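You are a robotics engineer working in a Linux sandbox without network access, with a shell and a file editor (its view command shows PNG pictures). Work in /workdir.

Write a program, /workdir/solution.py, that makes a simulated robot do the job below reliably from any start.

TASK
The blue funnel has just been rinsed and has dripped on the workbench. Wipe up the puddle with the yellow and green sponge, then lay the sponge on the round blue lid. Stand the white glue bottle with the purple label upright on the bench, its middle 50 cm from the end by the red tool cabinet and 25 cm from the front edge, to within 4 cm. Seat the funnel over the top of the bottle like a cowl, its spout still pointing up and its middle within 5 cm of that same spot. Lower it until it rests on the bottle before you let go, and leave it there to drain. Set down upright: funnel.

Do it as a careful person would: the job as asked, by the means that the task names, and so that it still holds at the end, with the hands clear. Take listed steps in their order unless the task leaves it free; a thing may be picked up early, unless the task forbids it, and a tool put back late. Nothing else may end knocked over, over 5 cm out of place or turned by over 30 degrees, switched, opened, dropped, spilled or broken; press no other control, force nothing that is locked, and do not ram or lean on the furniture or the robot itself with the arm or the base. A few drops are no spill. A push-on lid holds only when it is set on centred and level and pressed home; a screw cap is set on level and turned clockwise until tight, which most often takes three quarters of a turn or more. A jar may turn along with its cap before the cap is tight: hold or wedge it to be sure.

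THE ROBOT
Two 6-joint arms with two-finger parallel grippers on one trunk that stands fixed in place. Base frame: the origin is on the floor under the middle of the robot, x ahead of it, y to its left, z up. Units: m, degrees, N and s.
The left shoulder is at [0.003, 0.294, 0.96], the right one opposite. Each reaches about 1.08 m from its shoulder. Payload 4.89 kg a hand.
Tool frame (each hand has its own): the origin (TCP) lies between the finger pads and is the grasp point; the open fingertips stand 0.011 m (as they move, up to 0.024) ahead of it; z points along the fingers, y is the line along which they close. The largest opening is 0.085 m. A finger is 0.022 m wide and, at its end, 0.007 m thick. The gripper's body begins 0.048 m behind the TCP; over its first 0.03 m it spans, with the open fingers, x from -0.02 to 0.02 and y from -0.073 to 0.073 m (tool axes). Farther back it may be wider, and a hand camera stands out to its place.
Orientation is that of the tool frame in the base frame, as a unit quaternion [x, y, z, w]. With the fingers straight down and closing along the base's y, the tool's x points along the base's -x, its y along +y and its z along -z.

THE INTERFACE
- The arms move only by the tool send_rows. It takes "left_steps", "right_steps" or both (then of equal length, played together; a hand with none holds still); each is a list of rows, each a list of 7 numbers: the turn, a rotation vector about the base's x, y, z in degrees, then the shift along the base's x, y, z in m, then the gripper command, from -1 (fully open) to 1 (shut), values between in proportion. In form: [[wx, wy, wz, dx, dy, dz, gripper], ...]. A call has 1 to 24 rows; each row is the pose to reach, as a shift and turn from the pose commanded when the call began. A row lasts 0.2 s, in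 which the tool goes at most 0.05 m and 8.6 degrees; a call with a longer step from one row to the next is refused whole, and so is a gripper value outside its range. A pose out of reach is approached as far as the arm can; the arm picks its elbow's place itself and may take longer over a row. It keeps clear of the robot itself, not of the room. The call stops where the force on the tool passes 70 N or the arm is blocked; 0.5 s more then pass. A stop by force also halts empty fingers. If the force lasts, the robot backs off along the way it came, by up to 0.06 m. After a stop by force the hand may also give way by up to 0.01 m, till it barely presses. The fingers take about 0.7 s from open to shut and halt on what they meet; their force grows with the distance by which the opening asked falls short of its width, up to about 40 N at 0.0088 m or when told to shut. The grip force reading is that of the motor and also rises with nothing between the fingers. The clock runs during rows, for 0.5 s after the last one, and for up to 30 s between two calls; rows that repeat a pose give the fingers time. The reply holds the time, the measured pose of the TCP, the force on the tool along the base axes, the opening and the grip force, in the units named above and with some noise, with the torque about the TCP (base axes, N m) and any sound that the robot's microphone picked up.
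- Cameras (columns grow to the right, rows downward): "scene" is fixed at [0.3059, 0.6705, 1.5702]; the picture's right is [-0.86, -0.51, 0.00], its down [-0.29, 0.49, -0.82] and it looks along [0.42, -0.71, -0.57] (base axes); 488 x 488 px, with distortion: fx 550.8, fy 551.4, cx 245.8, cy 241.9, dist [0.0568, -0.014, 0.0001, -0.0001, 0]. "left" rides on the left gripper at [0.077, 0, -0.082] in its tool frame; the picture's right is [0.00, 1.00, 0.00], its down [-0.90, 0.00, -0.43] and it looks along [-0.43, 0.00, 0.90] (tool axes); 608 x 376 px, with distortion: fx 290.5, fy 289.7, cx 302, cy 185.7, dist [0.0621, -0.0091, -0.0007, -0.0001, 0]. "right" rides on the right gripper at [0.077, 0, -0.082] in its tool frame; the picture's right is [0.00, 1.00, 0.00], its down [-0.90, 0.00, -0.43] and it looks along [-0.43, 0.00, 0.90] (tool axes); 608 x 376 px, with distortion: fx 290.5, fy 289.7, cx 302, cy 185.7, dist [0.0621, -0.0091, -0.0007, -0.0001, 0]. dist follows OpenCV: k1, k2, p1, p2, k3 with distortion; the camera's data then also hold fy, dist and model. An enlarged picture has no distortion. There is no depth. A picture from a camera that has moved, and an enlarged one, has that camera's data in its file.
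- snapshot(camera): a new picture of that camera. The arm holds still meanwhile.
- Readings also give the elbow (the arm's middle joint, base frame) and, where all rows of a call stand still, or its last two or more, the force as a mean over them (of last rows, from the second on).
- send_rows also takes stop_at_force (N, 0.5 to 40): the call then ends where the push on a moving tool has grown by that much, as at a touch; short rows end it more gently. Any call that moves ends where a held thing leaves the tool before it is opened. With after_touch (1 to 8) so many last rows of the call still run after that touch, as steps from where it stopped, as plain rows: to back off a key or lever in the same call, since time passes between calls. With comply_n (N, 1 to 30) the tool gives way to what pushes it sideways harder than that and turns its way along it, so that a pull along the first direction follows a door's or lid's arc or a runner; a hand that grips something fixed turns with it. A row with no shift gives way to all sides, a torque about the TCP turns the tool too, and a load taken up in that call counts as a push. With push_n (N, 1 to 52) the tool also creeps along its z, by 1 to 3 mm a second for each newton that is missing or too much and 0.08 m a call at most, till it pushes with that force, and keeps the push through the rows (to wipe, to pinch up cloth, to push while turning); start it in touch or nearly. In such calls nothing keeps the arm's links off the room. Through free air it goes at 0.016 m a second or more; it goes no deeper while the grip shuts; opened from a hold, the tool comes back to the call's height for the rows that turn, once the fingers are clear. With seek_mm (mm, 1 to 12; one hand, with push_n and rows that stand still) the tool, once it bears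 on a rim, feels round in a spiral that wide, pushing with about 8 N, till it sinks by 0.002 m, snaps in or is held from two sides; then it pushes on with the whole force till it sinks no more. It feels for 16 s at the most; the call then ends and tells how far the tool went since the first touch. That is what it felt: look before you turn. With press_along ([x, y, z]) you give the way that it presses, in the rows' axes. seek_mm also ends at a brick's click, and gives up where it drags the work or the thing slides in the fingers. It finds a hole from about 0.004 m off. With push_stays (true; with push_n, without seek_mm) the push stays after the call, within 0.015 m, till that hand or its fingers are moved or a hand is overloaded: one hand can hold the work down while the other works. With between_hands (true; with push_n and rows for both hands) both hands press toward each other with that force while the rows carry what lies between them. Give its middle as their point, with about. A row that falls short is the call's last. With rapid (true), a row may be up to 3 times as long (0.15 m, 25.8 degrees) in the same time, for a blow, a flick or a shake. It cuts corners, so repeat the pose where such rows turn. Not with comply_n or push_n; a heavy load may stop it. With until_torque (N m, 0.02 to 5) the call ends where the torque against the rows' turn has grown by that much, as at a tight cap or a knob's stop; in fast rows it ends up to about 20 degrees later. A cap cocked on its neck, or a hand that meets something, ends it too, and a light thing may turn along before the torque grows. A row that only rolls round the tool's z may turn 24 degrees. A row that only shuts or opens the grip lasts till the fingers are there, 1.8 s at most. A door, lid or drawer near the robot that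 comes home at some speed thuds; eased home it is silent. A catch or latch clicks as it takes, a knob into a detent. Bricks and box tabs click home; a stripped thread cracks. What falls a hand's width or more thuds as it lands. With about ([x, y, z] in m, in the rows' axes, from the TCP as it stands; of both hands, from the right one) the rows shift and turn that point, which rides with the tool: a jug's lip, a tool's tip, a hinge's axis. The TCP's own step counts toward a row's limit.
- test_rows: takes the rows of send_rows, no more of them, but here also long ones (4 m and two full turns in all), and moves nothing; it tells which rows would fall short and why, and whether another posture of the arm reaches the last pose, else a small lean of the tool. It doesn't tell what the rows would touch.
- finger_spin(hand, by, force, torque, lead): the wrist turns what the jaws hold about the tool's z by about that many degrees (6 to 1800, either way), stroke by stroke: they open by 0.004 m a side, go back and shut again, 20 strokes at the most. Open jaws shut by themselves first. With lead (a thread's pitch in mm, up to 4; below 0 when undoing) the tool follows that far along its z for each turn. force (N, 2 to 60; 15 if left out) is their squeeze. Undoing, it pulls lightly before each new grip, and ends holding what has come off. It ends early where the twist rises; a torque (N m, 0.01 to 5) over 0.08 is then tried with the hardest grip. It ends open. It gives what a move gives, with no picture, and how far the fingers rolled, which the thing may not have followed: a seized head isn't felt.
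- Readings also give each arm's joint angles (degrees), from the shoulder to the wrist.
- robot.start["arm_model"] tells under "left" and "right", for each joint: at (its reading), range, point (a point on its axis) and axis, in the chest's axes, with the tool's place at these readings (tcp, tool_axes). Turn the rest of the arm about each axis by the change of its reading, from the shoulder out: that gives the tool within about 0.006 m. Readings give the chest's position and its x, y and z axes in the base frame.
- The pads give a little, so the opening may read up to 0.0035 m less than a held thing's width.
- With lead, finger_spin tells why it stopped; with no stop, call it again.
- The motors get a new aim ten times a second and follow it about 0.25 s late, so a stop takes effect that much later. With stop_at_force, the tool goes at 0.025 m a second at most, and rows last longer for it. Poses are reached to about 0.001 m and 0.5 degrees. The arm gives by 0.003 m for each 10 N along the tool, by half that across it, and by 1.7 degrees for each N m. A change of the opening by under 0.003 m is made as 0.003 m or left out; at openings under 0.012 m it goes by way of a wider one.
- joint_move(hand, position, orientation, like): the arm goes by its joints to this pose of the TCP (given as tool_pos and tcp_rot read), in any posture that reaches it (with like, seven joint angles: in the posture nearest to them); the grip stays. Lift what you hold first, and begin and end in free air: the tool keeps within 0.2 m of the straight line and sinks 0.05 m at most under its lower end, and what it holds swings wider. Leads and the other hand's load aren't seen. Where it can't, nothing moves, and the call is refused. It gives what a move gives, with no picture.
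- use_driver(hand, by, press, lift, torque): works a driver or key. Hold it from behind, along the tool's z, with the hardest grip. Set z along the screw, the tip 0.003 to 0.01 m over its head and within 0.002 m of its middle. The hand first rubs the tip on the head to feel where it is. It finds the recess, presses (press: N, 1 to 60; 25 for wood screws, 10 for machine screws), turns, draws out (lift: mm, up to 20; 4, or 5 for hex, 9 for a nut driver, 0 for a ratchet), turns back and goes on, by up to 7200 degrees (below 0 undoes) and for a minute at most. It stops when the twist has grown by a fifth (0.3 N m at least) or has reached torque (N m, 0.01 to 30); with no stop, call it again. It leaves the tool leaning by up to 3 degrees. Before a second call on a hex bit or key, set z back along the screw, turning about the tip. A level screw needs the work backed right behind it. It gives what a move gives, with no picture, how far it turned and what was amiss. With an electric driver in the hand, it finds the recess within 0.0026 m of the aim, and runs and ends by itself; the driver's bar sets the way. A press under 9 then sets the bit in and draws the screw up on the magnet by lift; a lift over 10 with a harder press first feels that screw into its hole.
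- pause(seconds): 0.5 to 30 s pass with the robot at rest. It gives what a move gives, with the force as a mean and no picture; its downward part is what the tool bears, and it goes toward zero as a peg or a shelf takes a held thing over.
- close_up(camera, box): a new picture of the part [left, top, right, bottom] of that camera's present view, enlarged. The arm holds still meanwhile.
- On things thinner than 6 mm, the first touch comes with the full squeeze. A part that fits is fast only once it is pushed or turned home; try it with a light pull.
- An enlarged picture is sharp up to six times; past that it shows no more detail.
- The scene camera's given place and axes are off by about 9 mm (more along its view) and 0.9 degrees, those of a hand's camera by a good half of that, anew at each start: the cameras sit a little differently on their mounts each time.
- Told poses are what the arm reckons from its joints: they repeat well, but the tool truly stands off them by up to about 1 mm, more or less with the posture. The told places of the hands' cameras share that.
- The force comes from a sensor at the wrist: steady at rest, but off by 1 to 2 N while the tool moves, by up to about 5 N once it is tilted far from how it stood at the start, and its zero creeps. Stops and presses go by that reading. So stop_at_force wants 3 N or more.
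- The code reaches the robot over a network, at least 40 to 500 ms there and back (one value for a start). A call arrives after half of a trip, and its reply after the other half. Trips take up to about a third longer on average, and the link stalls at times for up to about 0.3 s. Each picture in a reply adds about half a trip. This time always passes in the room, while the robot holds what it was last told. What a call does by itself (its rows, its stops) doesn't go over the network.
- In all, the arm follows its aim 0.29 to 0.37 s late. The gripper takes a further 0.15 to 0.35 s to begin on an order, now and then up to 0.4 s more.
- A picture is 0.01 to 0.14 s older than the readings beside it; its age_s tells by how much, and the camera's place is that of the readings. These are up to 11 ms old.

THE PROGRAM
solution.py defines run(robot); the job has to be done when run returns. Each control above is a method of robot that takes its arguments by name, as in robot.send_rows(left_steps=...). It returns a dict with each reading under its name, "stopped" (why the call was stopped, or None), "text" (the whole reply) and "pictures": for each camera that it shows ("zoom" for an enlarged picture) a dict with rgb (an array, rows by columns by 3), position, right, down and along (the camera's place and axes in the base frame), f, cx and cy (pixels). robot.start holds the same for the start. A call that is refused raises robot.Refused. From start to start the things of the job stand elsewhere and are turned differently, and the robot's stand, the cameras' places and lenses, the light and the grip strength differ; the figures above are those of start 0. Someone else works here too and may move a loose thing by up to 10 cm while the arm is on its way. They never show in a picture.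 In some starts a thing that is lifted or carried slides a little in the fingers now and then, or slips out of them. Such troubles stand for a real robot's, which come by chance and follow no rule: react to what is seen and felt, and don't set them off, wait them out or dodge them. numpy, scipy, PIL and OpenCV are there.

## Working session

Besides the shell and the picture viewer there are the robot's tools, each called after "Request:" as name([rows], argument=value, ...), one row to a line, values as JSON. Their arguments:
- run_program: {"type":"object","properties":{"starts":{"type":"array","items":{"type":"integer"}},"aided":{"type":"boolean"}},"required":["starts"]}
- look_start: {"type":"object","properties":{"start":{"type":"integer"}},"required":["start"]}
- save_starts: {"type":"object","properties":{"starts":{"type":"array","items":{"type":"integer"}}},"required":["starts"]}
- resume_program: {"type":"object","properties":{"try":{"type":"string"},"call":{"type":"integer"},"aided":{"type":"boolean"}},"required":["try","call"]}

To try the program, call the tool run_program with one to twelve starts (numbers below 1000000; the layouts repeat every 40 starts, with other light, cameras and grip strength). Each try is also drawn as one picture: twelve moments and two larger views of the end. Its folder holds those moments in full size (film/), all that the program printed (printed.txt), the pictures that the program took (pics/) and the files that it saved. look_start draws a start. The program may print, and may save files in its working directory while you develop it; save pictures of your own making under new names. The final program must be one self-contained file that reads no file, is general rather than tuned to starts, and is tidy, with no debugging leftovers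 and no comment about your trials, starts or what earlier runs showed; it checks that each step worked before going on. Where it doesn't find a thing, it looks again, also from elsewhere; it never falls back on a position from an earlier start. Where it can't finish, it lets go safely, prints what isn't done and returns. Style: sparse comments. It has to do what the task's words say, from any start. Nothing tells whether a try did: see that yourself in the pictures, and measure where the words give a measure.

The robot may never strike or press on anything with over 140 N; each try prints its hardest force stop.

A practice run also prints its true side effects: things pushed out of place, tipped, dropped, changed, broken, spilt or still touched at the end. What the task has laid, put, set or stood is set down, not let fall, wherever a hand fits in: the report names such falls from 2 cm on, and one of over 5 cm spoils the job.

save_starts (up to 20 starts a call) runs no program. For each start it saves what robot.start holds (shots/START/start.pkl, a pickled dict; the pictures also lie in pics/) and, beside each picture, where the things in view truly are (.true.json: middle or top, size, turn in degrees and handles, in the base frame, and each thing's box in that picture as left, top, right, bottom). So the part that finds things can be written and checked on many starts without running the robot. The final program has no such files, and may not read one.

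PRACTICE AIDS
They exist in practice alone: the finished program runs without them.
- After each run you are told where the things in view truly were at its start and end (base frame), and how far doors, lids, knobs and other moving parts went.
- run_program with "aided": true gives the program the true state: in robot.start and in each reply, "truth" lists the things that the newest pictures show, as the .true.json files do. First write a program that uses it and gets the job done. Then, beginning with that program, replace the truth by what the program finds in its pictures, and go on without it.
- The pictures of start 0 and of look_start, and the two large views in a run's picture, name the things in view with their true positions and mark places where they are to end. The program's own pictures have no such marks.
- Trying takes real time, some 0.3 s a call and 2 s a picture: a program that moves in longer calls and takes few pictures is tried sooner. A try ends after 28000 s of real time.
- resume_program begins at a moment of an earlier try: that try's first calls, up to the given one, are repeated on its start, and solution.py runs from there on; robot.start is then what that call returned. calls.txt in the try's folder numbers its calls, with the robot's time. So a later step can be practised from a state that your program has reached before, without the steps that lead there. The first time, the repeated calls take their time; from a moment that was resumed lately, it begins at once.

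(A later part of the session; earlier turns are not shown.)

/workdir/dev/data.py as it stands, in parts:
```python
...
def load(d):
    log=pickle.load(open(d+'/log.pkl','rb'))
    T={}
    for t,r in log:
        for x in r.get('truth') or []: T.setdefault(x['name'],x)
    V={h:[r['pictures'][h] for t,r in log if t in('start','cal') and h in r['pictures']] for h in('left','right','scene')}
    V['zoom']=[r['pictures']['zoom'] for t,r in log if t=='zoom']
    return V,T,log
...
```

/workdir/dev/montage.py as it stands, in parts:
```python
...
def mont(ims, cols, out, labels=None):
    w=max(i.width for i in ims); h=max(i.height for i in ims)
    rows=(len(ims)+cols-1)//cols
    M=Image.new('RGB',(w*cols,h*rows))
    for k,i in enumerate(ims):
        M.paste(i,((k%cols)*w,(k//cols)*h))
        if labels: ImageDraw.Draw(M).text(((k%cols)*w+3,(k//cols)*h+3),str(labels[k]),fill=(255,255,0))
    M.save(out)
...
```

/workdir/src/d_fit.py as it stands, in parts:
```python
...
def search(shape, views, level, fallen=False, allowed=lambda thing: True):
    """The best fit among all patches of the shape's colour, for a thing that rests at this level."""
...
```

```bash
cd /workdir && cat dev/off.py dev/data.py dev/kin.py dev/lib0.py dev/ex3.py dev/t2.py dev/t4.py dev/montage.py
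```

```text
import sys,glob,time; sys.path.insert(0,'/workdir/dev')
from data import *
for f in sorted(glob.glob('/workdir/src/[a-e]_*.py')): exec(compile(open(f).read(),f,'exec'))
class FakeArm:
    def __init__(s,side): s.side=side; s.mount_error=np.zeros(6); s.width=0.085
    def set(s,pic):
        A=np.array([pic[k] for k in('right','down','along')]); C=np.array([[0,1,0],[-0.9026,0,-0.4305],[-0.4305,0,0.9026]])
        s.axes=A.T@C; s.place=np.array(pic['position'])-s.axes@[0.077,0,-0.082]
    def fingers(s):
        w=s.width/2; tip=fingertip(s.width); out=[]
        for sg in(-1,1):
            pad=[(x,sg*y,z) for x in(-0.012,0.012) for y,z in((w-0.001,tip+0.001),(w+0.008,tip+0.001),(w+0.013,tip-0.04),(w-0.001,tip-0.06),(w+0.013,tip-0.06))]
            link=[(x,sg*y,z) for x in(-0.018,0.018) for y,z in((w+0.002,tip-0.044),(w+0.022,tip-0.044),(w+0.035,-0.068),(w,-0.068))]
            out+=[np.array(pad)@s.axes.T+s.place,np.array(link)@s.axes.T+s.place]
        return out
def mk(pic,arm):
    arm.set(pic); return View(pic,arm)
def truth(T):
    f=T['funnel']; a=np.radians(f['yaw'])
    return {'lid':np.array(T['lid']['centre'][:2]),'sponge':np.array(T['sponge']['centre'][:2]),'glue bottle':np.array(T['glue bottle']['centre'][:2]),'funnel':np.array(f['centre'][:2])-0.01*np.array([np.cos(a),np.sin(a)])}
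def draw(v,things):
    im=(v.rgb*255).clip(0,255).astype(np.uint8).copy(); im[v.valid==0]=im[v.valid==0]//2+np.uint8([70,0,0])
    for t in things:
        if t is None: continue
        p,n=outline(v,t)
        for u in v.project(p): cv2.circle(im,(int(round(u[0])),int(round(u[1]))),0,(0,255,0),-1)
    return im
import pickle,glob,numpy as np
def load(d):
    log=pickle.load(open(d+'/log.pkl','rb'))
    T={}
    for t,r in log:
        for x in r.get('truth') or []: T.setdefault(x['name'],x)
    V={h:[r['pictures'][h] for t,r in log if t in('start','cal') and h in r['pictures']] for h in('left','right','scene')}
    V['zoom']=[r['pictures']['zoom'] for t,r in log if t=='zoom']
    return V,T,log
def dirs(p): return sorted(glob.glob(f'/workdir/runs/{p}_start*'),key=lambda s:int(s.split('start')[1]))
import numpy as np, pickle
from scipy.spatial.transform import Rotation as Rot
class Kin:
    def __init__(s, start, side):
        m=start['arm_model'][side]; s.idx=[0,1,3,4,5,6]
        s.o=np.array(start['chest position'])
        s.at=np.radians(m['at'])[s.idx]; s.rng=np.radians(m['range'])[s.idx]
        s.pt=np.array(m['point'])[s.idx]+s.o; s.ax=np.array(m['axis'])[s.idx]
        s.ax/=np.linalg.norm(s.ax,axis=1)[:,None]
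        s.tcp=np.array(m['tcp'])+s.o; s.R=Rot.from_matrix(np.array(m['tool_axes']).T).as_matrix()
    def fk(s,q):
        R=np.eye(3); t=np.zeros(3); P=[];A=[]
        for i in range(6):
            P.append(R@s.pt[i]+t); A.append(R@s.ax[i])
            Ri=Rot.from_rotvec(s.ax[i]*(q[i]-s.at[i])).as_matrix()
            t=t+R@(s.pt[i]-Ri@s.pt[i]); R=R@Ri
        return R@s.tcp+t, R@s.R, np.array(P), np.array(A)
    def ik(s,p,R,q=None):
        q=s.at.copy() if q is None else q.copy()
        for _ in range(100):
            pp,RR,P,A=s.fk(q)
            e=np.r_[p-pp,0.3*Rot.from_matrix(R@RR.T).as_rotvec()]
            if np.linalg.norm(e)<2e-4: return q
            J=np.vstack([np.cross(A,pp-P).T,0.3*A.T])
            dq=J.T@np.linalg.solve(J@J.T+1e-4*np.eye(6),e)
            q=np.clip(q+dq*min(1,0.3/np.abs(dq).max()),s.rng[:,0],s.rng[:,1])
        return None
def tool(az,tilt):
    return Rot.from_euler('z',az,degrees=True).as_matrix()@Rot.from_euler('y',-tilt,degrees=True).as_matrix()@np.diag([-1.,1,-1])
if __name__=='__main__':
    st=pickle.load(open('shots/0/start.pkl','rb'))
    for side,pts in [('left',[(0.84,-0.1,0.95),(0.84,-0.1,1.10),(0.79,-0.05,1.1),(0.55,0.09,0.9),(0.57,0.36,0.95)]),('right',[(0.9,-0.178,0.82),(0.866,-0.056,0.82),(0.866,-0.056,0.92),(0.9,0.03,0.82),(0.84,-0.1,1.1),(0.84,0,1.1)])]:
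        k=Kin(st,side)
        for p in pts:
            az=np.degrees(np.arctan2(p[1]-k.pt[0][1],p[0]-k.pt[0][0]))
            for tilt in (0,15,30,45,60,90):
                q=k.ik(np.array(p),tool(az,tilt))
                print(side,p,round(az),tilt,None if q is None else np.degrees(q).round(0), None if q is None else k.fk(q)[2][:,2].round(2))
import numpy as np, cv2, pickle
from scipy.spatial.transform import Rotation as Rot

def tool(az,tilt):
    return Rot.from_euler('z',az,degrees=True).as_matrix()@Rot.from_euler('y',-tilt,degrees=True).as_matrix()@np.diag([-1.,1,-1])

class Bot:
    def __init__(s,robot):
        s.r=robot; s.last=dict(robot.start); s.grip={'left':-1.,'right':-1.}; s.log=[]; s.truth={}
        s.note(robot.start,'start')
    def note(s,rep,tag):
        s.last.update(rep)
        for t in (rep.get('truth') or []) if not isinstance(rep.get('truth'),dict) else rep['truth'].get('things',[]):
            s.truth[t['name']]=t
        s.log.append((tag,rep)); return rep
    def pos(s,h): return np.array(s.last[h+'_tool_pos'])
    def rot(s,h): return Rot.from_quat(s.last[h+'_tcp_rot']).as_matrix()
    def send(s,h,rows,**kw):
        return s.note(s.r.send_rows(**{h+'_steps':rows},**kw),'rows')
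    def move(s,h,p,R=None,grip=None,step=0.04,**kw):
        if grip is not None: s.grip[h]=grip
        while True:
            d=np.array(p)-s.pos(h); w=np.zeros(3) if R is None else Rot.from_matrix(R@s.rot(h).T).as_rotvec(degrees=True)
            n=max(1,int(np.ceil(max(np.linalg.norm(d)/step,np.linalg.norm(w)/8))))
            rows=[[*map(float,w*k/n),*map(float,d*k/n),s.grip[h]] for k in range(1,min(n,24)+1)]
            rep=s.send(h,rows,**kw)
            if n<=24 or rep['stopped']: return rep
    def snap(s,c,tag='snap'): return s.note(s.r.snapshot(camera=c),tag)
    def zoom(s,c,box,tag='zoom'): return s.note(s.r.close_up(camera=c,box=[int(b) for b in box]),tag)
    def save(s): pickle.dump(s.log,open('log.pkl','wb'))
def project(cam,P):
    d=np.atleast_2d(P)-cam['position']; z=d@cam['along']; x=d@cam['right']/z; y=d@cam['down']/z
    k=cam.get('dist',np.zeros(5)); r2=x*x+y*y; g=1+k[0]*r2+k[1]*r2*r2
    return np.c_[cam['f']*(x*g+2*k[2]*x*y+k[3]*(r2+2*x*x))+cam['cx'],cam.get('fy',cam['f'])*(y*g+k[2]*(r2+2*y*y)+2*k[3]*x*y)+cam['cy']]
def G(w): return float(np.clip(1-2*w/0.085,-1,1))
def run(robot):
    b=Bot(robot); T=b.truth
    out=open('trace.txt','w')
    note=b.note; cur={'n':None,'h':'right','prev':{}}
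    def note2(rep,tag):
        note(rep,tag); h=cur['h']
        if tag=='rows':
            t=T.get(cur['n'],{}); L=b.last
            rel=np.round(b.rot(h).T@(np.array(t['centre'])-b.pos(h))*1000).astype(int) if t else None
            print('%6.1f'%L['clock'],cur['n'],np.round(L[h+'_tool_pos'],3),'F',L[h+'_contact_force'],'w',L[h+'_grip_width'],L[h+'_gripper_force'],'| rel',rel,t.get('centre'),t.get('tilt'),(L['stopped'] or '')[:150],[l for l in rep['text'].split('\n') if 'sound' in l or 'hear' in l],{n:T[n]['centre'] for n in ('sponge','lid','glue bottle','funnel')},file=out,flush=True)
        return rep
    b.note=note2
    def grip(h,w,n=3):
        b.grip[h]=G(w); b.send(h,[[0,0,0,0,0,0,b.grip[h]]]*n)
    h='right'; cur['n']='sponge'
    lid=np.array(T['lid']['centre']); pud=lid+[-0.03,0.18,0]; goal=lid+[0.1,0.28,0]
    for z in (0.95,0.88,0.828):
        sp=T['sponge']; c=np.array(sp['centre']); C=np.array(sp['corners'])[:,:2]
        e=max((C[1]-C[0],C[2]-C[1]),key=np.linalg.norm); az=(np.degrees(np.arctan2(e[1],e[0]))+90)%180-90
        R=tool(az,0)
        b.move(h,[c[0],c[1],z],R)
    grip(h,0.045)
    b.move(h,[c[0],c[1],0.87],R)
    R=tool(0,0)
    b.move(h,[pud[0],pud[1]-0.05,0.87],R)
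    z=0.828
    b.move(h,[pud[0],pud[1]-0.05,z],R)
    for y in (0.04,-0.05):
        b.move(h,[pud[0],pud[1]+y,z],R,step=0.012)
    b.move(h,[pud[0],pud[1]-0.05,0.87],R)
    lid=np.array(T['lid']['centre'])
    b.move(h,[lid[0],lid[1],0.87],R)
    b.move(h,[lid[0],lid[1],0.82],R,stop_at_force=3)
    grip(h,0.085)
    b.move(h,[lid[0],lid[1],0.95],R)
    b.move(h,[0.5,-0.4,1.15],R)
    h='left'; cur.update(n='glue bottle',h=h)
    azf=lambda p:np.degrees(np.arctan2(p[1]-0.42,p[0]-0.06))
    for back,up in ((0.12,0.06),(0.08,0),(0,0)):
        c=np.array(T['glue bottle']['centre'])
        R=tool(azf(c),45); g=np.array([c[0],c[1],0.942])
        b.move(h,g-back*R[:,2]+[0,0,up],R)
    grip(h,0.0)
    b.move(h,g+[0,0,0.15],R,step=0.02)
    for p in ((g+goal)/2,goal):
        R=tool(azf(p),45); b.move(h,[p[0],p[1],g[2]+0.15],R,step=0.025)
    b.move(h,[p[0],p[1],0.96],R)
    b.move(h,[p[0],p[1],0.93],R,stop_at_force=3)
    grip(h,0.085)
    b.move(h,b.pos(h)-0.1*R[:,2]+[0,0,0.03],R)
    cur['n']='funnel'
    for back,up in ((0.1,0.1),(0.08,0.0),(0,0)):
        f=T['funnel']; a=np.radians(f['yaw']); c=np.array(f['centre'])-0.01*np.array([np.cos(a),np.sin(a),0])
        R=tool(azf(c),45); g=np.array([c[0],c[1],0.898])
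        b.move(h,g-back*R[:,2]+[0,0,up],R)
    grip(h,0.0)
    b.move(h,g+[0,0,0.195],R,step=0.02)
    p=T['glue bottle']['centre']; R=tool(azf(p),45)
    b.move(h,[p[0],p[1],g[2]+0.195],R,step=0.025)
    b.move(h,[p[0],p[1],g[2]+0.13],R,step=0.025)
    b.move(h,[p[0],p[1],g[2]+0.06],R,step=0.005,stop_at_force=3)
    grip(h,0.04)
    b.move(h,b.pos(h)-0.1*R[:,2],R)
    b.move(h,[0.5,0.3,1.2],R)
exec(open('/workdir/dev/off.py').read())
np.set_printoptions(precision=1,suppress=True,linewidth=200)
G=[]
for d in dirs('006'):
    V,T,_=load(d); t0=time.time(); arms=[FakeArm('left'),FakeArm('right')]; tr=truth(T)
    vs=[mk(p,a) for a in arms for p in V[a.side]]
    lid=find_lid_unaided(vs[4:]); z=lid.place[2]
    th=[lid]+[search(s,vs,z,allowed=lambda t:apart(t.place,lid.place)>0.04) for s in(SPONGE,BOTTLE,FUNNEL)]
    e0=np.concatenate([(t.place[:2]-tr[t.shape.name])*1000 for t in th]); m0=[round(t.match,2) for t in th]
    th=calibrate(th,vs,arms)
    e1=np.concatenate([(t.place[:2]-tr[t.shape.name])*1000 for t in th])
    print(d[-2:],'z %.1f -> %.1f'%((z-0.8)*1000,(th[0].place[2]-0.8)*1000),e1,np.array([match(t,vs) for t in th])*10,'t%.1f'%(time.time()-t0))
    gp=[]
    for t in th:
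        g=[(a/np.linalg.norm(b,axis=1)*1000,a) for a,b,c in (edge_gaps(v,t,3) for v in vs)]
        gp+=[np.median(np.concatenate([x[0] for x in g]))]
    G.append(np.r_[gp,(th[0].place[2]-0.8)*1000,e1])
print(np.mean(G,0),np.std(G,0),sep='\n')
from montage import mont; from PIL import Image
ims=[]
for t in th:
    for v in (vs[7],vs[8]) if t.shape in(LID,SPONGE) else (vs[2],vs[3]):
        u=v.project(t.point(t.shape.eye+(0.03 if t.shape is FUNNEL else 0))).astype(int); r=55 if t.shape is not BOTTLE else 28
        im=cv2.resize(cv2.getRectSubPix((v.rgb*255).astype(np.uint8),(2*r+1,2*r+1),(float(u[0]),float(u[1]))),(400,400),interpolation=cv2.INTER_CUBIC)
        for q in (v.project(outline(v,t)[0])-u)*400/(2*r+1)+199.5: cv2.circle(im,(int(round(q[0])),int(round(q[1]))),1,(255,0,0),-1)
        ims.append(Image.fromarray(im))
mont(ims,4,'dev/m.png')
exec(open('/workdir/dev/off.py').read())
np.set_printoptions(precision=1,suppress=True,linewidth=200)
ims=[]
for d in dirs('006'):
    V,T,_=load(d); arms=[FakeArm('left'),FakeArm('right')]; tr=truth(T)
    vs=[mk(p,a) for a in arms for p in V[a.side]]
    lid=find_lid_unaided(vs[4:]); z=lid.place[2]
    th=[lid]+[search(s,vs,z) for s in(SPONGE,BOTTLE,FUNNEL)]
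    th=calibrate(th,vs,arms); lid=th[0]; z=lid.place[2]
    t0=time.time()
    pl=[Plan(v,z,lid.place) for v in vs]
    f=find_edge(pl[4:],lid.place,np.array([-1.,0,0])); e=find_edge(pl[4:],lid.place,np.array([0,-1.,0]))
    spot=np.linalg.solve([f[0],e[0]],[f[1]+FROM_FRONT,e[1]+FROM_END]); t1=time.time()
    P=wet_patches(pl[4:])
    print(d[-2:],(spot-tr['lid']-[0.1,0.28])*1000,'len %.2f %.2f'%(f[2],e[2]),'ang %.1f %.1f'%(heading(f[0]),heading(e[0])),[((p.mean(0)-tr['lid'])*1000,len(p)) for p in P],'t %.1f %.1f'%(t1-t0,time.time()-t1))
    L=np.array([p.greyness() for p in pl[4:]]); import warnings; warnings.simplefilter('ignore'); g=np.nanmedian(L,0)
    c=cell_of(lid.place); sl=(slice(c[0]-90,c[0]+150),slice(c[1]-130,c[1]+330))
    im=np.dstack([np.nan_to_num(np.clip(100+g*2000,0,255))]*3).astype(np.uint8)
    ims.append(im[sl])
from montage import mont; from PIL import Image
mont([Image.fromarray(i) for i in ims],3,'dev/m.png')
import sys, numpy as np
from PIL import Image, ImageDraw
import pickle
def mont(ims, cols, out, labels=None):
    w=max(i.width for i in ims); h=max(i.height for i in ims)
    rows=(len(ims)+cols-1)//cols
    M=Image.new('RGB',(w*cols,h*rows))
    for k,i in enumerate(ims):
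        M.paste(i,((k%cols)*w,(k//cols)*h))
        if labels: ImageDraw.Draw(M).text(((k%cols)*w+3,(k//cols)*h+3),str(labels[k]),fill=(255,255,0))
    M.save(out)
if __name__=='__main__':
    cam=sys.argv[1]; st=[int(a) for a in sys.argv[3:]]
    ims=[Image.fromarray(pickle.load(open(f'shots/{s}/start.pkl','rb'))['pictures'][cam]['rgb']) for s in st]
    mont(ims,int(sys.argv[2]),'dev/m.png',st)
```

View /workdir/start0/pics/000_scene.png

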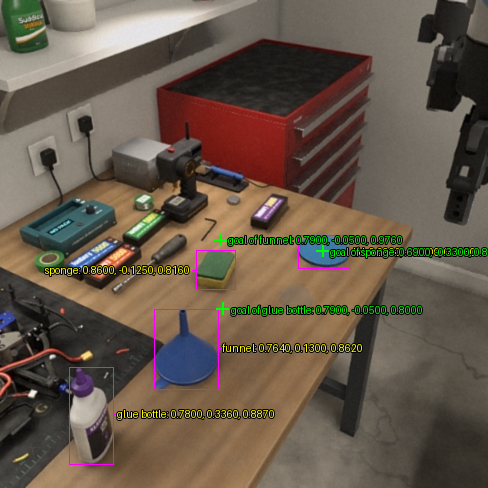

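```bash
cd /workdir && python - <<'E'
import sys; sys.path.insert(0,'dev')
from data import *; from montage import mont; from PIL import Image
V,T,log=load('runs/006_start42')
mont([Image.fromarray(p['rgb']) for p in V['right']+V['left']],3,'dev/m.png')
st=log[0][1]
for k,v in st.items():
    if k not in('pictures','text','truth'): print(k,v)
print(st['text'][:1500])
print([k for k in st['pictures']['right']])
for t in st['truth']: print(t)
E
ls runs/005_start8 runs/005_start8/film; cat runs/005_start8/calls.txt | head -40
```

```text
stopped None
clock 0.0
left_tool_pos [0.4302, 0.2, 1.2476]
left_tcp_rot [0.0, 1.0, 0.0, 0.0]
left_contact_force [0.0, 0.0, 0.0]
left_moment [0.0, 0.0, 0.0]
left_grip_width 0.0853
left_gripper_force 0.1
left_joint angles [12.6, -9.1, 0.0, 82.8, 73.7, 90.0, 12.6]
left_elbow [-0.0072, 0.428, 1.38]
right_tool_pos [0.4553, -0.1323, 1.2175]
right_tcp_rot [0.0, 1.0, 0.0, -0.001]
right_contact_force [0.0, 0.0, 0.0]
right_moment [0.0, 0.0, 0.0]
right_grip_width 0.0853
right_gripper_force 0.1
right_joint angles [20.1, -2.0, 0.0, 81.0, 79.0, 90.0, 20.1]
right_elbow [0.044, -0.418, 1.3849]
chest position [0.0001, -0.0001, 0.9599]
chest axes [[1.0, -0.0002, 0.0], [0.0002, 1.0, 0.0], [0.0, 0.0, 1.0]]
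arm_model {'left': {'at': [12.58, -9.07, 0.0, 82.8, 73.71, 90.0, 12.59], 'range': [[-170.0, 170.0], [-95.0, 112.0], [0.0, 0.0], [2.0, 164.0], [-66.0, 273.0], [-170.0, 170.0], [-175.0, 175.0]], 'point': [[0.06, 0.42, 0.0], [0.0299, 0.2853, 0.0], [0.0299, 0.2853, 0.0], [-0.0069, 0.4278, 0.4197], [0.3603, 0.3458, 0.5295], [0.3327, 0.2218, 0.5295], [0.4302, 0.2001, 0.4295]], 'axis': [[0.0, 0.0, -1.0], [0.2178, 0.976, 0.0], [0.0, 0.0, 0.0], [0.2178, 0.976, 0.0], [-0.2178, -0.976, 0.0], [0.976, -0.2178, -0.0003], [0.0003, -0.0001, 1.0]], 'slides': [False, False, False, False, False, False, False], 'tcp': [0.4302, 0.2001, 0.2874], 'tool_axes': [[-1.0, -0.0001, 0.0003], [-0.0001, 1.0, 0.0001], [-0.0003, 0.0001, -1.0]]}, 'right': {'at': [20.13, -1.98, 0.0, 80.99, 78.96, 89.97, 20.11], 'range': [[-170.0, 170.0], [-95.0, 112.0], [0.0, 0.0], [2.0, 164.0], [-66.0, 273.0], [-170.0, 170.0], [-175.0, 175.0]], 'point': [[0.06, -0.42, 0.0], [0.0125, -0.2904, 0.0], [0.0125, -0.2904, 0.0], [0.0438, -0.4185, 0.4247], [0.4051, -0.2861, 0.4995], [0.3614, -0.1668, 0.4995], [0.4552, -0.1324, 0.3994]], 'axis': [[0.0, 0.0, 1.0], [-0.3442, 0.9389, 0.0], [0.0, 0.0, 0.0], [-0.3442, 0.9389, 0.0], [0.3442, -0.9389, 0.0], [-0.9389, -0.3442, 0.0009], [-0.001, 0.0001, -1.0]], 'slides': [False, False, False, False, False, False, False], 'tcp': [0.455, -0.1324, 0.2573], 'tool_axes': [[-1.0, -0.0003, 0.001], [-0.0003, 1.0, 0.0001], [-0.001, 0.0001, -1.0]]}}
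clock: 0.0
left_tool_pos: [0.4302, 0.2, 1.2476]
left_tcp_rot: [0.0, 1.0, 0.0, 0.0]
left_contact_force: [0.0, 0.0, 0.0]
left_moment: [0.0, 0.0, 0.0]
left_grip_width: 0.0853
left_gripper_force: 0.1
left_joint angles: [12.6, -9.1, 0.0, 82.8, 73.7, 90.0, 12.6]
left_elbow: [-0.0072, 0.428, 1.38]
right_tool_pos: [0.4553, -0.1323, 1.2175]
right_tcp_rot: [0.0, 1.0, 0.0, -0.001]
right_contact_force: [0.0, 0.0, 0.0]
right_moment: [0.0, 0.0, 0.0]
right_grip_width: 0.0853
right_gripper_force: 0.1
right_joint angles: [20.1, -2.0, 0.0, 81.0, 79.0, 90.0, 20.1]
right_elbow: [0.044, -0.418, 1.3849]
chest position: [0.0001, -0.0001, 0.9599]
chest axes: [[1.0, -0.0002, 0.0], [0.0002, 1.0, 0.0], [0.0, 0.0, 1.0]]
['position', 'right', 'down', 'along', 'f', 'cx', 'cy', 'fy', 'dist', 'model', 'age_s', 'rgb']
{'name': 'sponge', 'centre': [0.902, -0.178, 0.816], 'corners': [[0.953, -0.162, 0.803], [0.867, -0.137, 0.803], [0.851, -0.195, 0.817], [0.937, -0.219, 0.829]], 'top_z': 0.832}
{'name': 'lid', 'centre': [0.69, -0.28, 0.805], 'size': [0.122, 0.122, 0.01], 'yaw': -90.0, 'tilt': 0, 'foot_top_z': [0.8, 0.809]}
{'name': 'glue bottle', 'centre': [0.787, 0.357, 0.887], 'size': [0.066, 0.042, 0.175], 'yaw': 64.0, 'tilt': 0, 'foot_top_z': [0.8, 0.975]}
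{'name': "arms' mounting strip", 'top': [0.675, 0.5, 0.8], 'size': [1.8, 0.25], 'yaw': -90.0}
{'name': 'funnel', 'centre': [0.665, 0.313, 0.862], 'size': [0.135, 0.115, 0.125], 'yaw': -99.0, 'tilt': 0, 'foot_top_z': [0.8, 0.925]}
runs/005_start8:
calls.txt
film
film.png
pics
printed.txt
solution.py
trace.txt

runs/005_start8/film:
00_0s.png
01_6s.png
02_12s.png
03_23s.png
04_28s.png
05_36s.png
06_41s.png
07_47s.png
08_54s.png
09_66s.png
10_72s.png
11_72s.png
1 3.7 s send_rows
2 4.8 s send_rows
3 5.9 s send_rows
4 7.8 s send_rows
5 8.7 s send_rows
6 10.8 s send_rows
7 11.9 s send_rows
8 14.2 s send_rows
9 16.6 s send_rows
10 17.6 s send_rows
11 19.1 s send_rows
12 21.3 s send_rows
13 23.0 s send_rows
14 24.3 s send_rows
15 26.4 s send_rows
16 28.5 s send_rows
17 29.8 s send_rows
18 30.9 s send_rows
19 33.2 s send_rows
20 35.5 s send_rows
21 37.8 s send_rows
22 40.1 s send_rows
23 41.5 s send_rows
24 43.5 s send_rows
25 45.8 s send_rows
26 47.3 s send_rows
27 49.4 s send_rows
28 50.7 s send_rows
29 51.8 s send_rows
30 54.3 s send_rows
31 57.0 s send_rows
32 60.6 s send_rows
33 62.0 s send_rows
34 65.7 s send_rows
35 67.5 s send_rows
36 68.9 s send_rows
37 72.0 s send_rows
```

View /workdir/dev/m.png

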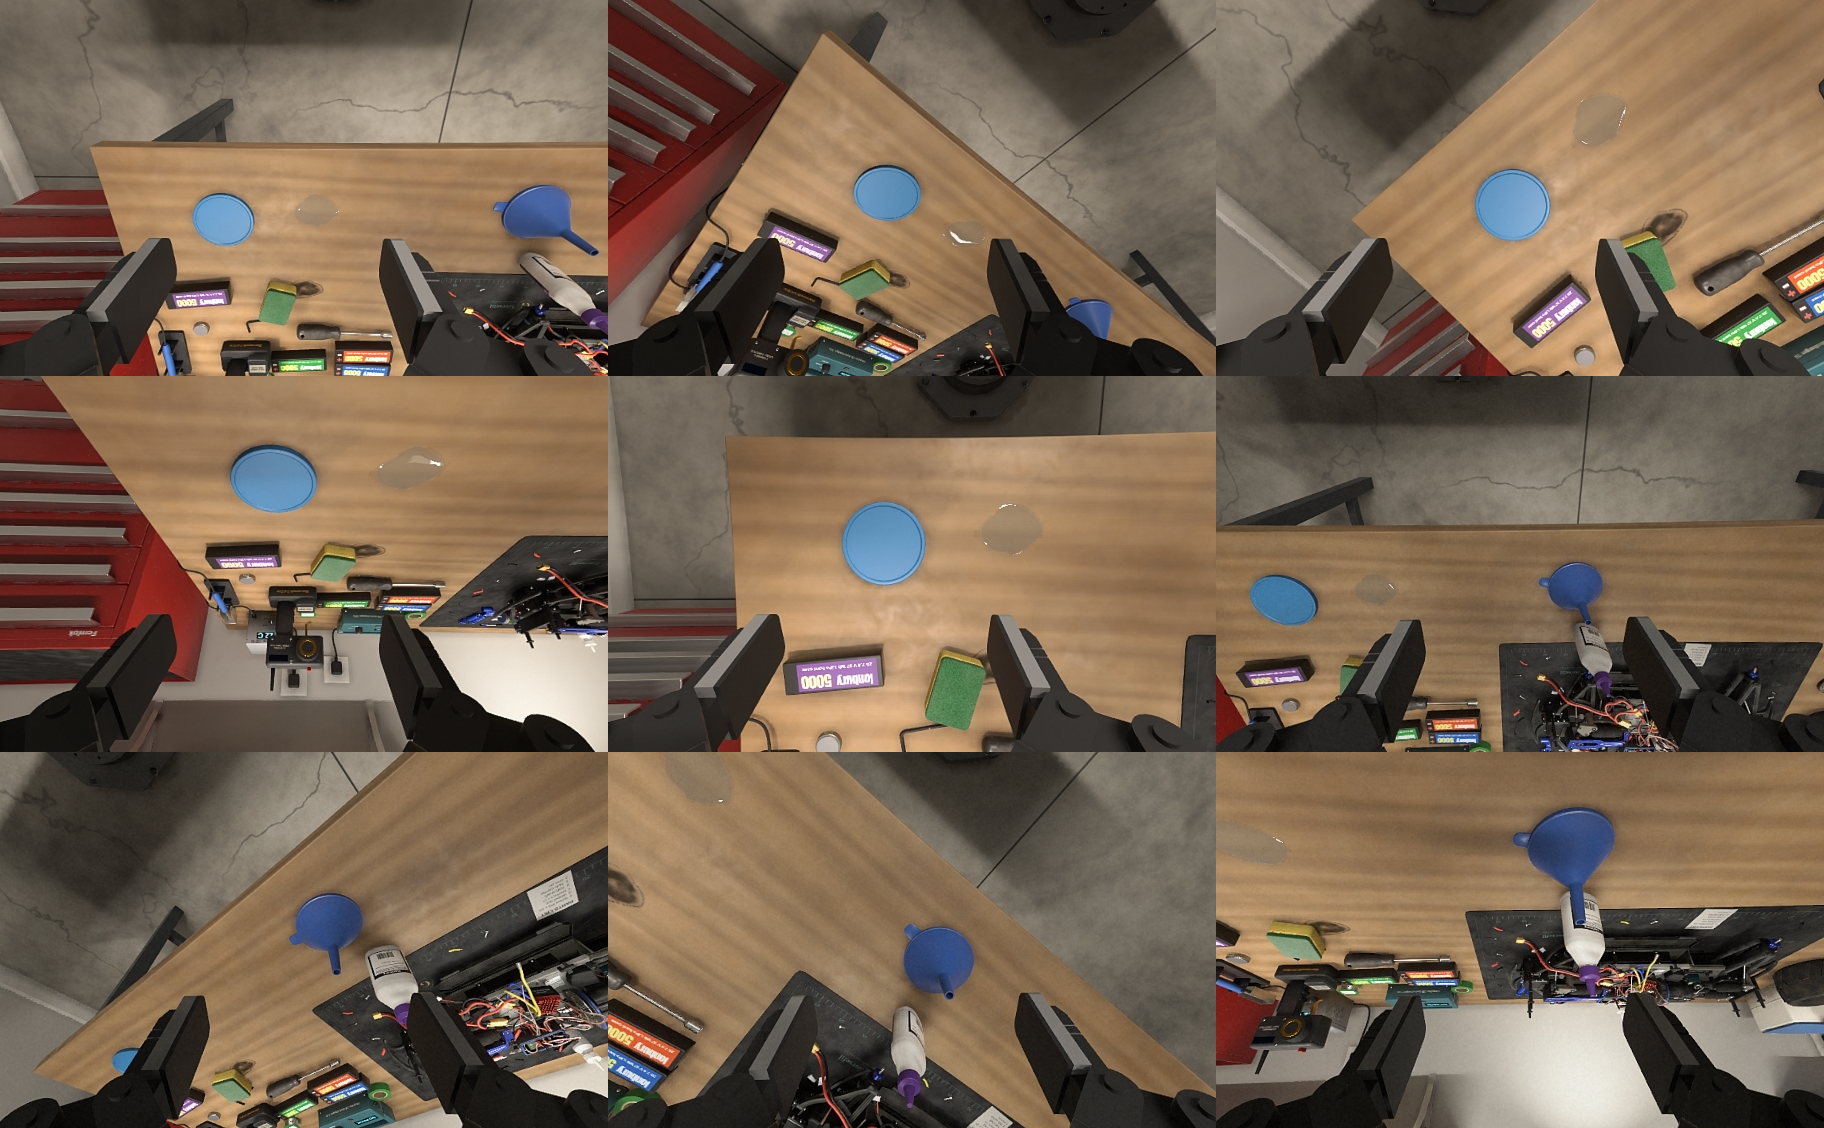

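```bash
cd /workdir && python - <<'E'
import glob,re
for d in sorted(glob.glob('runs/00[45]_start*'),key=lambda s:int(s.split('start')[1])):
    try: L=open(d+'/trace.txt').read().split('\n')
    except: print(d,'none'); continue
    out=[]
    for i,l in enumerate(L):
        m=re.search(r'w ([\d.]+) ([\d.-]+) \| rel \[(.*?)\] \[.*?\] (\S+)',l)
        if m and i in (4,6,9,11,19,20,22,24,30,31,32,33,34): out.append('%s:%s|%s'%(i,m[1][3:],','.join(m[3].split())))
    print(d[-2:],' '.join(out))
E
sed -n 18,37p runs/005_start13/trace.txt | cut -c1-170
```

```text
runs/004_start1 none
runs/004_start2 none
runs/004_start3 none
runs/004_start4 none
runs/004_start5 none
runs/004_start6 none
t7 4:468|0,0,17 6:472|0,0,14 9:468|0,0,18 11:468|0,0,17 19:292|38,-1,38 20:292|38,-1,38 22:292|38,-1,38 24:852|38,-3,39 30:176|32,1,18 31:176|32,1,17 32:176|32,0,17 33:176|32,1,18 34:404|32,1,18
t8 4:467|1,0,17 6:472|1,0,14 9:464|0,0,18 11:467|0,0,17 19:291|39,1,39 20:291|39,1,39 22:|18,73,183 24:848|-6,76,160 30:172|25,9,29 31:172|26,9,29 32:164|31,9,32 33:164|31,9,32 34:4|35,6,44
t9 4:469|0,1,18 6:473|1,1,14 9:469|0,0,18 11:469|0,0,16 19:28|38,0,38 20:28|38,-1,38 22:28|37,0,38 24:851|38,-1,38 30:178|21,-9,30 31:178|21,-9,30 32:178|21,-9,30 33:178|21,-9,30 34:409|22,-8,30
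10 4:473|0,0,17 6:476|0,0,14 9:473|0,0,17 11:473|-1,0,15 19:281|39,1,39 20:281|39,-1,39 22:281|39,0,38 24:852|40,0,39 30:18|18,-6,31 31:18|19,-6,30 32:18|18,-6,30 33:18|19,-6,31 34:405|19,-6,31
11 4:468|0,0,17 6:477|0,1,15 9:468|-1,2,17 11:471|-1,1,16 19:291|41,-1,39 20:291|40,-1,38 22:291|41,-2,39 24:849|43,-4,38 30:|143,-3,181 31:|253,185,72 32:|207,185,25 33:|182,185,-1 34:4|182,185,0
12 4:465|0,0,18 6:473|-1,-1,14 9:465|-1,-1,17 11:468|-1,-1,16 19:288|41,0,38 20:288|40,1,38 22:288|41,0,39 24:851|41,2,39 30:185|26,1,23 31:185|26,1,22 32:185|26,0,23 33:185|27,1,22 34:403|41,0,27
13 4:467|0,0,18 6:477|1,0,13 9:467|1,0,18 11:467|-1,0,16 19:291|40,2,39 20:291|40,1,39 22:291|40,1,38 24:851|42,3,38 30:176|18,2,31 31:173|19,3,34 32:163|46,2,62 33:147|46,2,62 34:406|46,2,62
14 4:471|0,0,17 6:476|1,-1,13 9:471|1,0,17 11:471|1,-1,15 19:297|41,-1,39 20:297|41,-1,39 22:297|41,-1,39 24:849|43,-5,38 30:179|19,-4,32 31:179|19,-3,32 32:179|18,-4,32 33:179|18,-4,31 34:405|19,-5,32
15 4:468|0,0,18 6:472|1,-1,14 9:468|1,0,18 11:468|1,-1,16 19:296|40,-2,39 20:296|39,-2,39 22:296|39,-2,39 24:852|41,-5,40 30:18|25,10,25 31:18|25,10,24 32:18|24,10,25 33:18|25,10,25 34:408|25,10,25
16 4:467|0,0,17 6:477|1,0,14 9:467|0,0,18 11:472|0,0,16 19:|98,3,98 20:|199,170,90 22:|202,301,-103 24:851|185,302,-122 30:|91,7,79 31:|223,-263,104 32:|179,-263,54 33:|142,-264,22 34:4|143,-264,23
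17 4:473|-1,0,17 6:475|1,1,14 9:473|0,1,17 11:475|1,0,15 19:|102,2,106 20:|194,180,95 22:|204,321,-101 24:848|181,321,-122 30:18|8,-8,41 31:18|8,-8,41 32:18|9,-8,41 33:18|9,-9,39 34:4|31,-10,38
18 4:476|0,0,17 6:48|0,1,14 9:476|0,0,17 11:476|0,0,16 19:293|39,-2,40 20:293|39,-2,39 22:293|39,-1,39 24:85|39,-4,39 30:179|21,8,29 31:179|21,8,28 32:179|21,8,29 33:179|21,8,29 34:41|20,9,29
  37.3 glue bottle [0.732 0.333 0.943] F [0.1, 0.2, -0.5] w 0.0851 0.0 | rel [39 -1 39] [0.732, 0.333, 0.887] 0  [] {'sponge': [0.64, -0.33, 0.826], 'lid': [0.64, -0.33, 
  39.9 glue bottle [0.732 0.333 0.944] F [0.4, 0.4, 3.7] w 0.0294 23.9 | rel [40  1 39] [0.732, 0.334, 0.888] 1  [] {'sponge': [0.64, -0.33, 0.826], 'lid': [0.64, -0.33, 
  42.4 glue bottle [0.732 0.333 1.091] F [0.3, 0.6, -3.9] w 0.0291 23.2 | rel [40  2 39] [0.731, 0.335, 1.035] 2  [] {'sponge': [0.64, -0.33, 0.826], 'lid': [0.64, -0.33,
  44.9 glue bottle [0.736 0.142 1.091] F [0.3, 1.3, -3.8] w 0.0291 23.5 | rel [40  1 39] [0.736, 0.143, 1.035] 1  [] {'sponge': [0.64, -0.33, 0.826], 'lid': [0.64, -0.33,
  47.4 glue bottle [ 0.74  -0.05   1.093] F [0.2, 1.6, -4.2] w 0.0291 23.2 | rel [40  2 39] [0.74, -0.048, 1.037] 1  [] {'sponge': [0.64, -0.33, 0.826], 'lid': [0.64, -0.
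  49.1 glue bottle [ 0.74 -0.05  0.96] F [0.1, 1.0, -3.4] w 0.0291 23.6 | rel [40  1 38] [0.74, -0.048, 0.904] 1  [] {'sponge': [0.64, -0.33, 0.826], 'lid': [0.64, -0.33,
  51.0 glue bottle [ 0.741 -0.05   0.944] F [-0.1, 1.4, -3.5] w 0.0291 24.0 | rel [40  1 39] [0.741, -0.049, 0.888] 1 stopped in row 1 (left hand): the force on the tool 
  53.3 glue bottle [ 0.74  -0.05   0.944] F [-0.1, 1.3, -1.1] w 0.0851 0.1 | rel [42  3 38] [0.74, -0.046, 0.888] 0  [] {'sponge': [0.64, -0.33, 0.826], 'lid': [0.64, -0.
  55.1 glue bottle [ 0.682 -0.01   1.045] F [0.4, 0.5, -1.8] w 0.0851 0.0 | rel [ 62   4 160] [0.74, -0.046, 0.888] 0  [] {'sponge': [0.64, -0.33, 0.826], 'lid': [0.64, -
  57.2 funnel [0.519 0.153 1.068] F [0.0, 1.3, -1.1] w 0.0851 0.1 | rel [ 89   3 203] [0.59, 0.115, 0.862] 0  [] {'sponge': [0.64, -0.33, 0.826], 'lid': [0.64, -0.33, 0.8
  58.7 funnel [0.531 0.147 0.955] F [0.1, 1.1, -0.5] w 0.0851 0.2 | rel [ 18   2 113] [0.59, 0.115, 0.862] 0  [] {'sponge': [0.64, -0.33, 0.826], 'lid': [0.64, -0.33, 0.8
  60.2 funnel [0.581 0.118 0.898] F [-0.5, 1.2, -1.5] w 0.0851 0.0 | rel [19  2 32] [0.59, 0.115, 0.862] 0  [] {'sponge': [0.64, -0.33, 0.826], 'lid': [0.64, -0.33, 0.805
  62.7 funnel [0.58  0.118 0.898] F [-0.8, 1.1, -1.4] w 0.0176 23.8 | rel [18  2 31] [0.59, 0.115, 0.863] 0  [] {'sponge': [0.64, -0.33, 0.826], 'lid': [0.64, -0.33, 0.80
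  65.6 funnel [0.581 0.118 1.094] F [-0.2, 0.9, -2.2] w 0.0176 24.1 | rel [18  2 31] [0.59, 0.116, 1.059] 0  [] {'sponge': [0.64, -0.33, 0.826], 'lid': [0.64, -0.33, 0.80
  68.5 funnel [ 0.739 -0.046  1.092] F [-0.2, 1.4, -1.5] w 0.0173 24.2 | rel [19  3 34] [0.75, -0.05, 1.055] 3  [] {'sponge': [0.64, -0.33, 0.826], 'lid': [0.64, -0.33, 0
  70.1 funnel [ 0.74  -0.045  1.028] F [0.2, 0.8, -1.0] w 0.0163 0.5 | rel [46  2 62] [0.75, -0.05, 0.952] 0  [] {'sponge': [0.64, -0.33, 0.826], 'lid': [0.64, -0.33, 0.8
  71.3 funnel [ 0.74  -0.046  1.028] F [0.1, 0.5, 0.1] w 0.0147 23.8 | rel [46  2 62] [0.75, -0.05, 0.952] 1 stopped in row 2 (left hand): the force on the tool changed b
  73.5 funnel [ 0.74  -0.046  1.028] F [0.1, 0.9, -1.0] w 0.0406 0.1 | rel [46  2 62] [0.75, -0.05, 0.952] 0  [] {'sponge': [0.64, -0.33, 0.826], 'lid': [0.64, -0.33, 0.8
  75.0 funnel [ 0.682 -0.005  1.099] F [0.4, 0.5, -1.3] w 0.0403 0.0 | rel [ 46   2 161] [0.75, -0.05, 0.952] 0  [] {'sponge': [0.64, -0.33, 0.826], 'lid': [0.64, -0.33, 
  77.9 funnel [0.5 0.3 1.2] F [0.4, 1.0, -1.2] w 0.0403 0.0 | rel [-108 -149  461] [0.75, -0.05, 0.952] 0  [] {'sponge': [0.64, -0.33, 0.826], 'lid': [0.64, -0.33, 0.805]
```

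```bash
cd /workdir && df -h . | tail -1; du -sh runs; ls runs/006_start42/pics | head -30; cat runs/006_start42/pics/$(ls runs/006_start42/pics | grep json | sed -n 5p); head -20 runs/006_start42/calls.txt; cat dev/ex4.py
```

```text
/dev/vda        252G  1.7G   80G   3% /
290M	runs
000_left.json
000_left.png
000_right.json
000_right.png
000_scene.json
000_scene.png
002_right.json
002_right.png
005_right.json
005_right.png
007_right.json
007_right.png
010_right.json
010_right.png
011_zoom.json
011_zoom.png
014_left.json
014_left.png
017_left.json
017_left.png
020_left.json
020_left.png
{"position": [0.5731, -0.1793, 1.2437], "right": [0.6442, 0.7649, -0.0048], "down": [0.7379, -0.6198, 0.2671], "along": [0.2013, -0.1756, -0.9637], "f": 290.5, "cx": 302.0, "cy": 185.7, "fy": 289.7, "dist": [0.0621, -0.0091, -0.0007, -0.0001, 0], "model": "radial", "age_s": 0.115}1 2.1 s send_rows
2 2.3 s snapshot
3 5.3 s send_rows
4 5.4 s snapshot
5 7.8 s send_rows
6 8.0 s snapshot
7 10.3 s send_rows
8 10.5 s snapshot
9 10.7 s close_up
10 13.3 s send_rows
11 15.3 s send_rows
12 15.4 s snapshot
13 18.6 s send_rows
14 18.8 s snapshot
15 21.2 s send_rows
16 21.3 s snapshot
def run(robot):
    b=Bot(robot); T=b.truth
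    for p,az,tilt in (((0.50,-0.40,1.15),40,10),((0.62,-0.22,1.15),-40,-10),((0.50,-0.25,1.08),0,35),((0.72,-0.25,1.12),0,-20)):
        b.move('right',p,tool(az,tilt)); b.snap('right','cal')
    lid=np.array(T['lid']['centre']); pud=lid+[-0.03,0.18,0]
    cam=b.last['pictures']['right']; u=project(cam,pud)[0]
    b.zoom('right',[u[0]-90,u[1]-70,u[0]+90,u[1]+70])
    b.move('right',(0.45,-0.4,1.2),tool(0,0))
    for p,az,tilt in (((0.50,0.40,1.15),-40,10),((0.62,0.22,1.15),40,-10),((0.50,0.25,1.08),0,35)):
        b.move('left',p,tool(az,tilt)); b.snap('left','cal')
    b.save()
```

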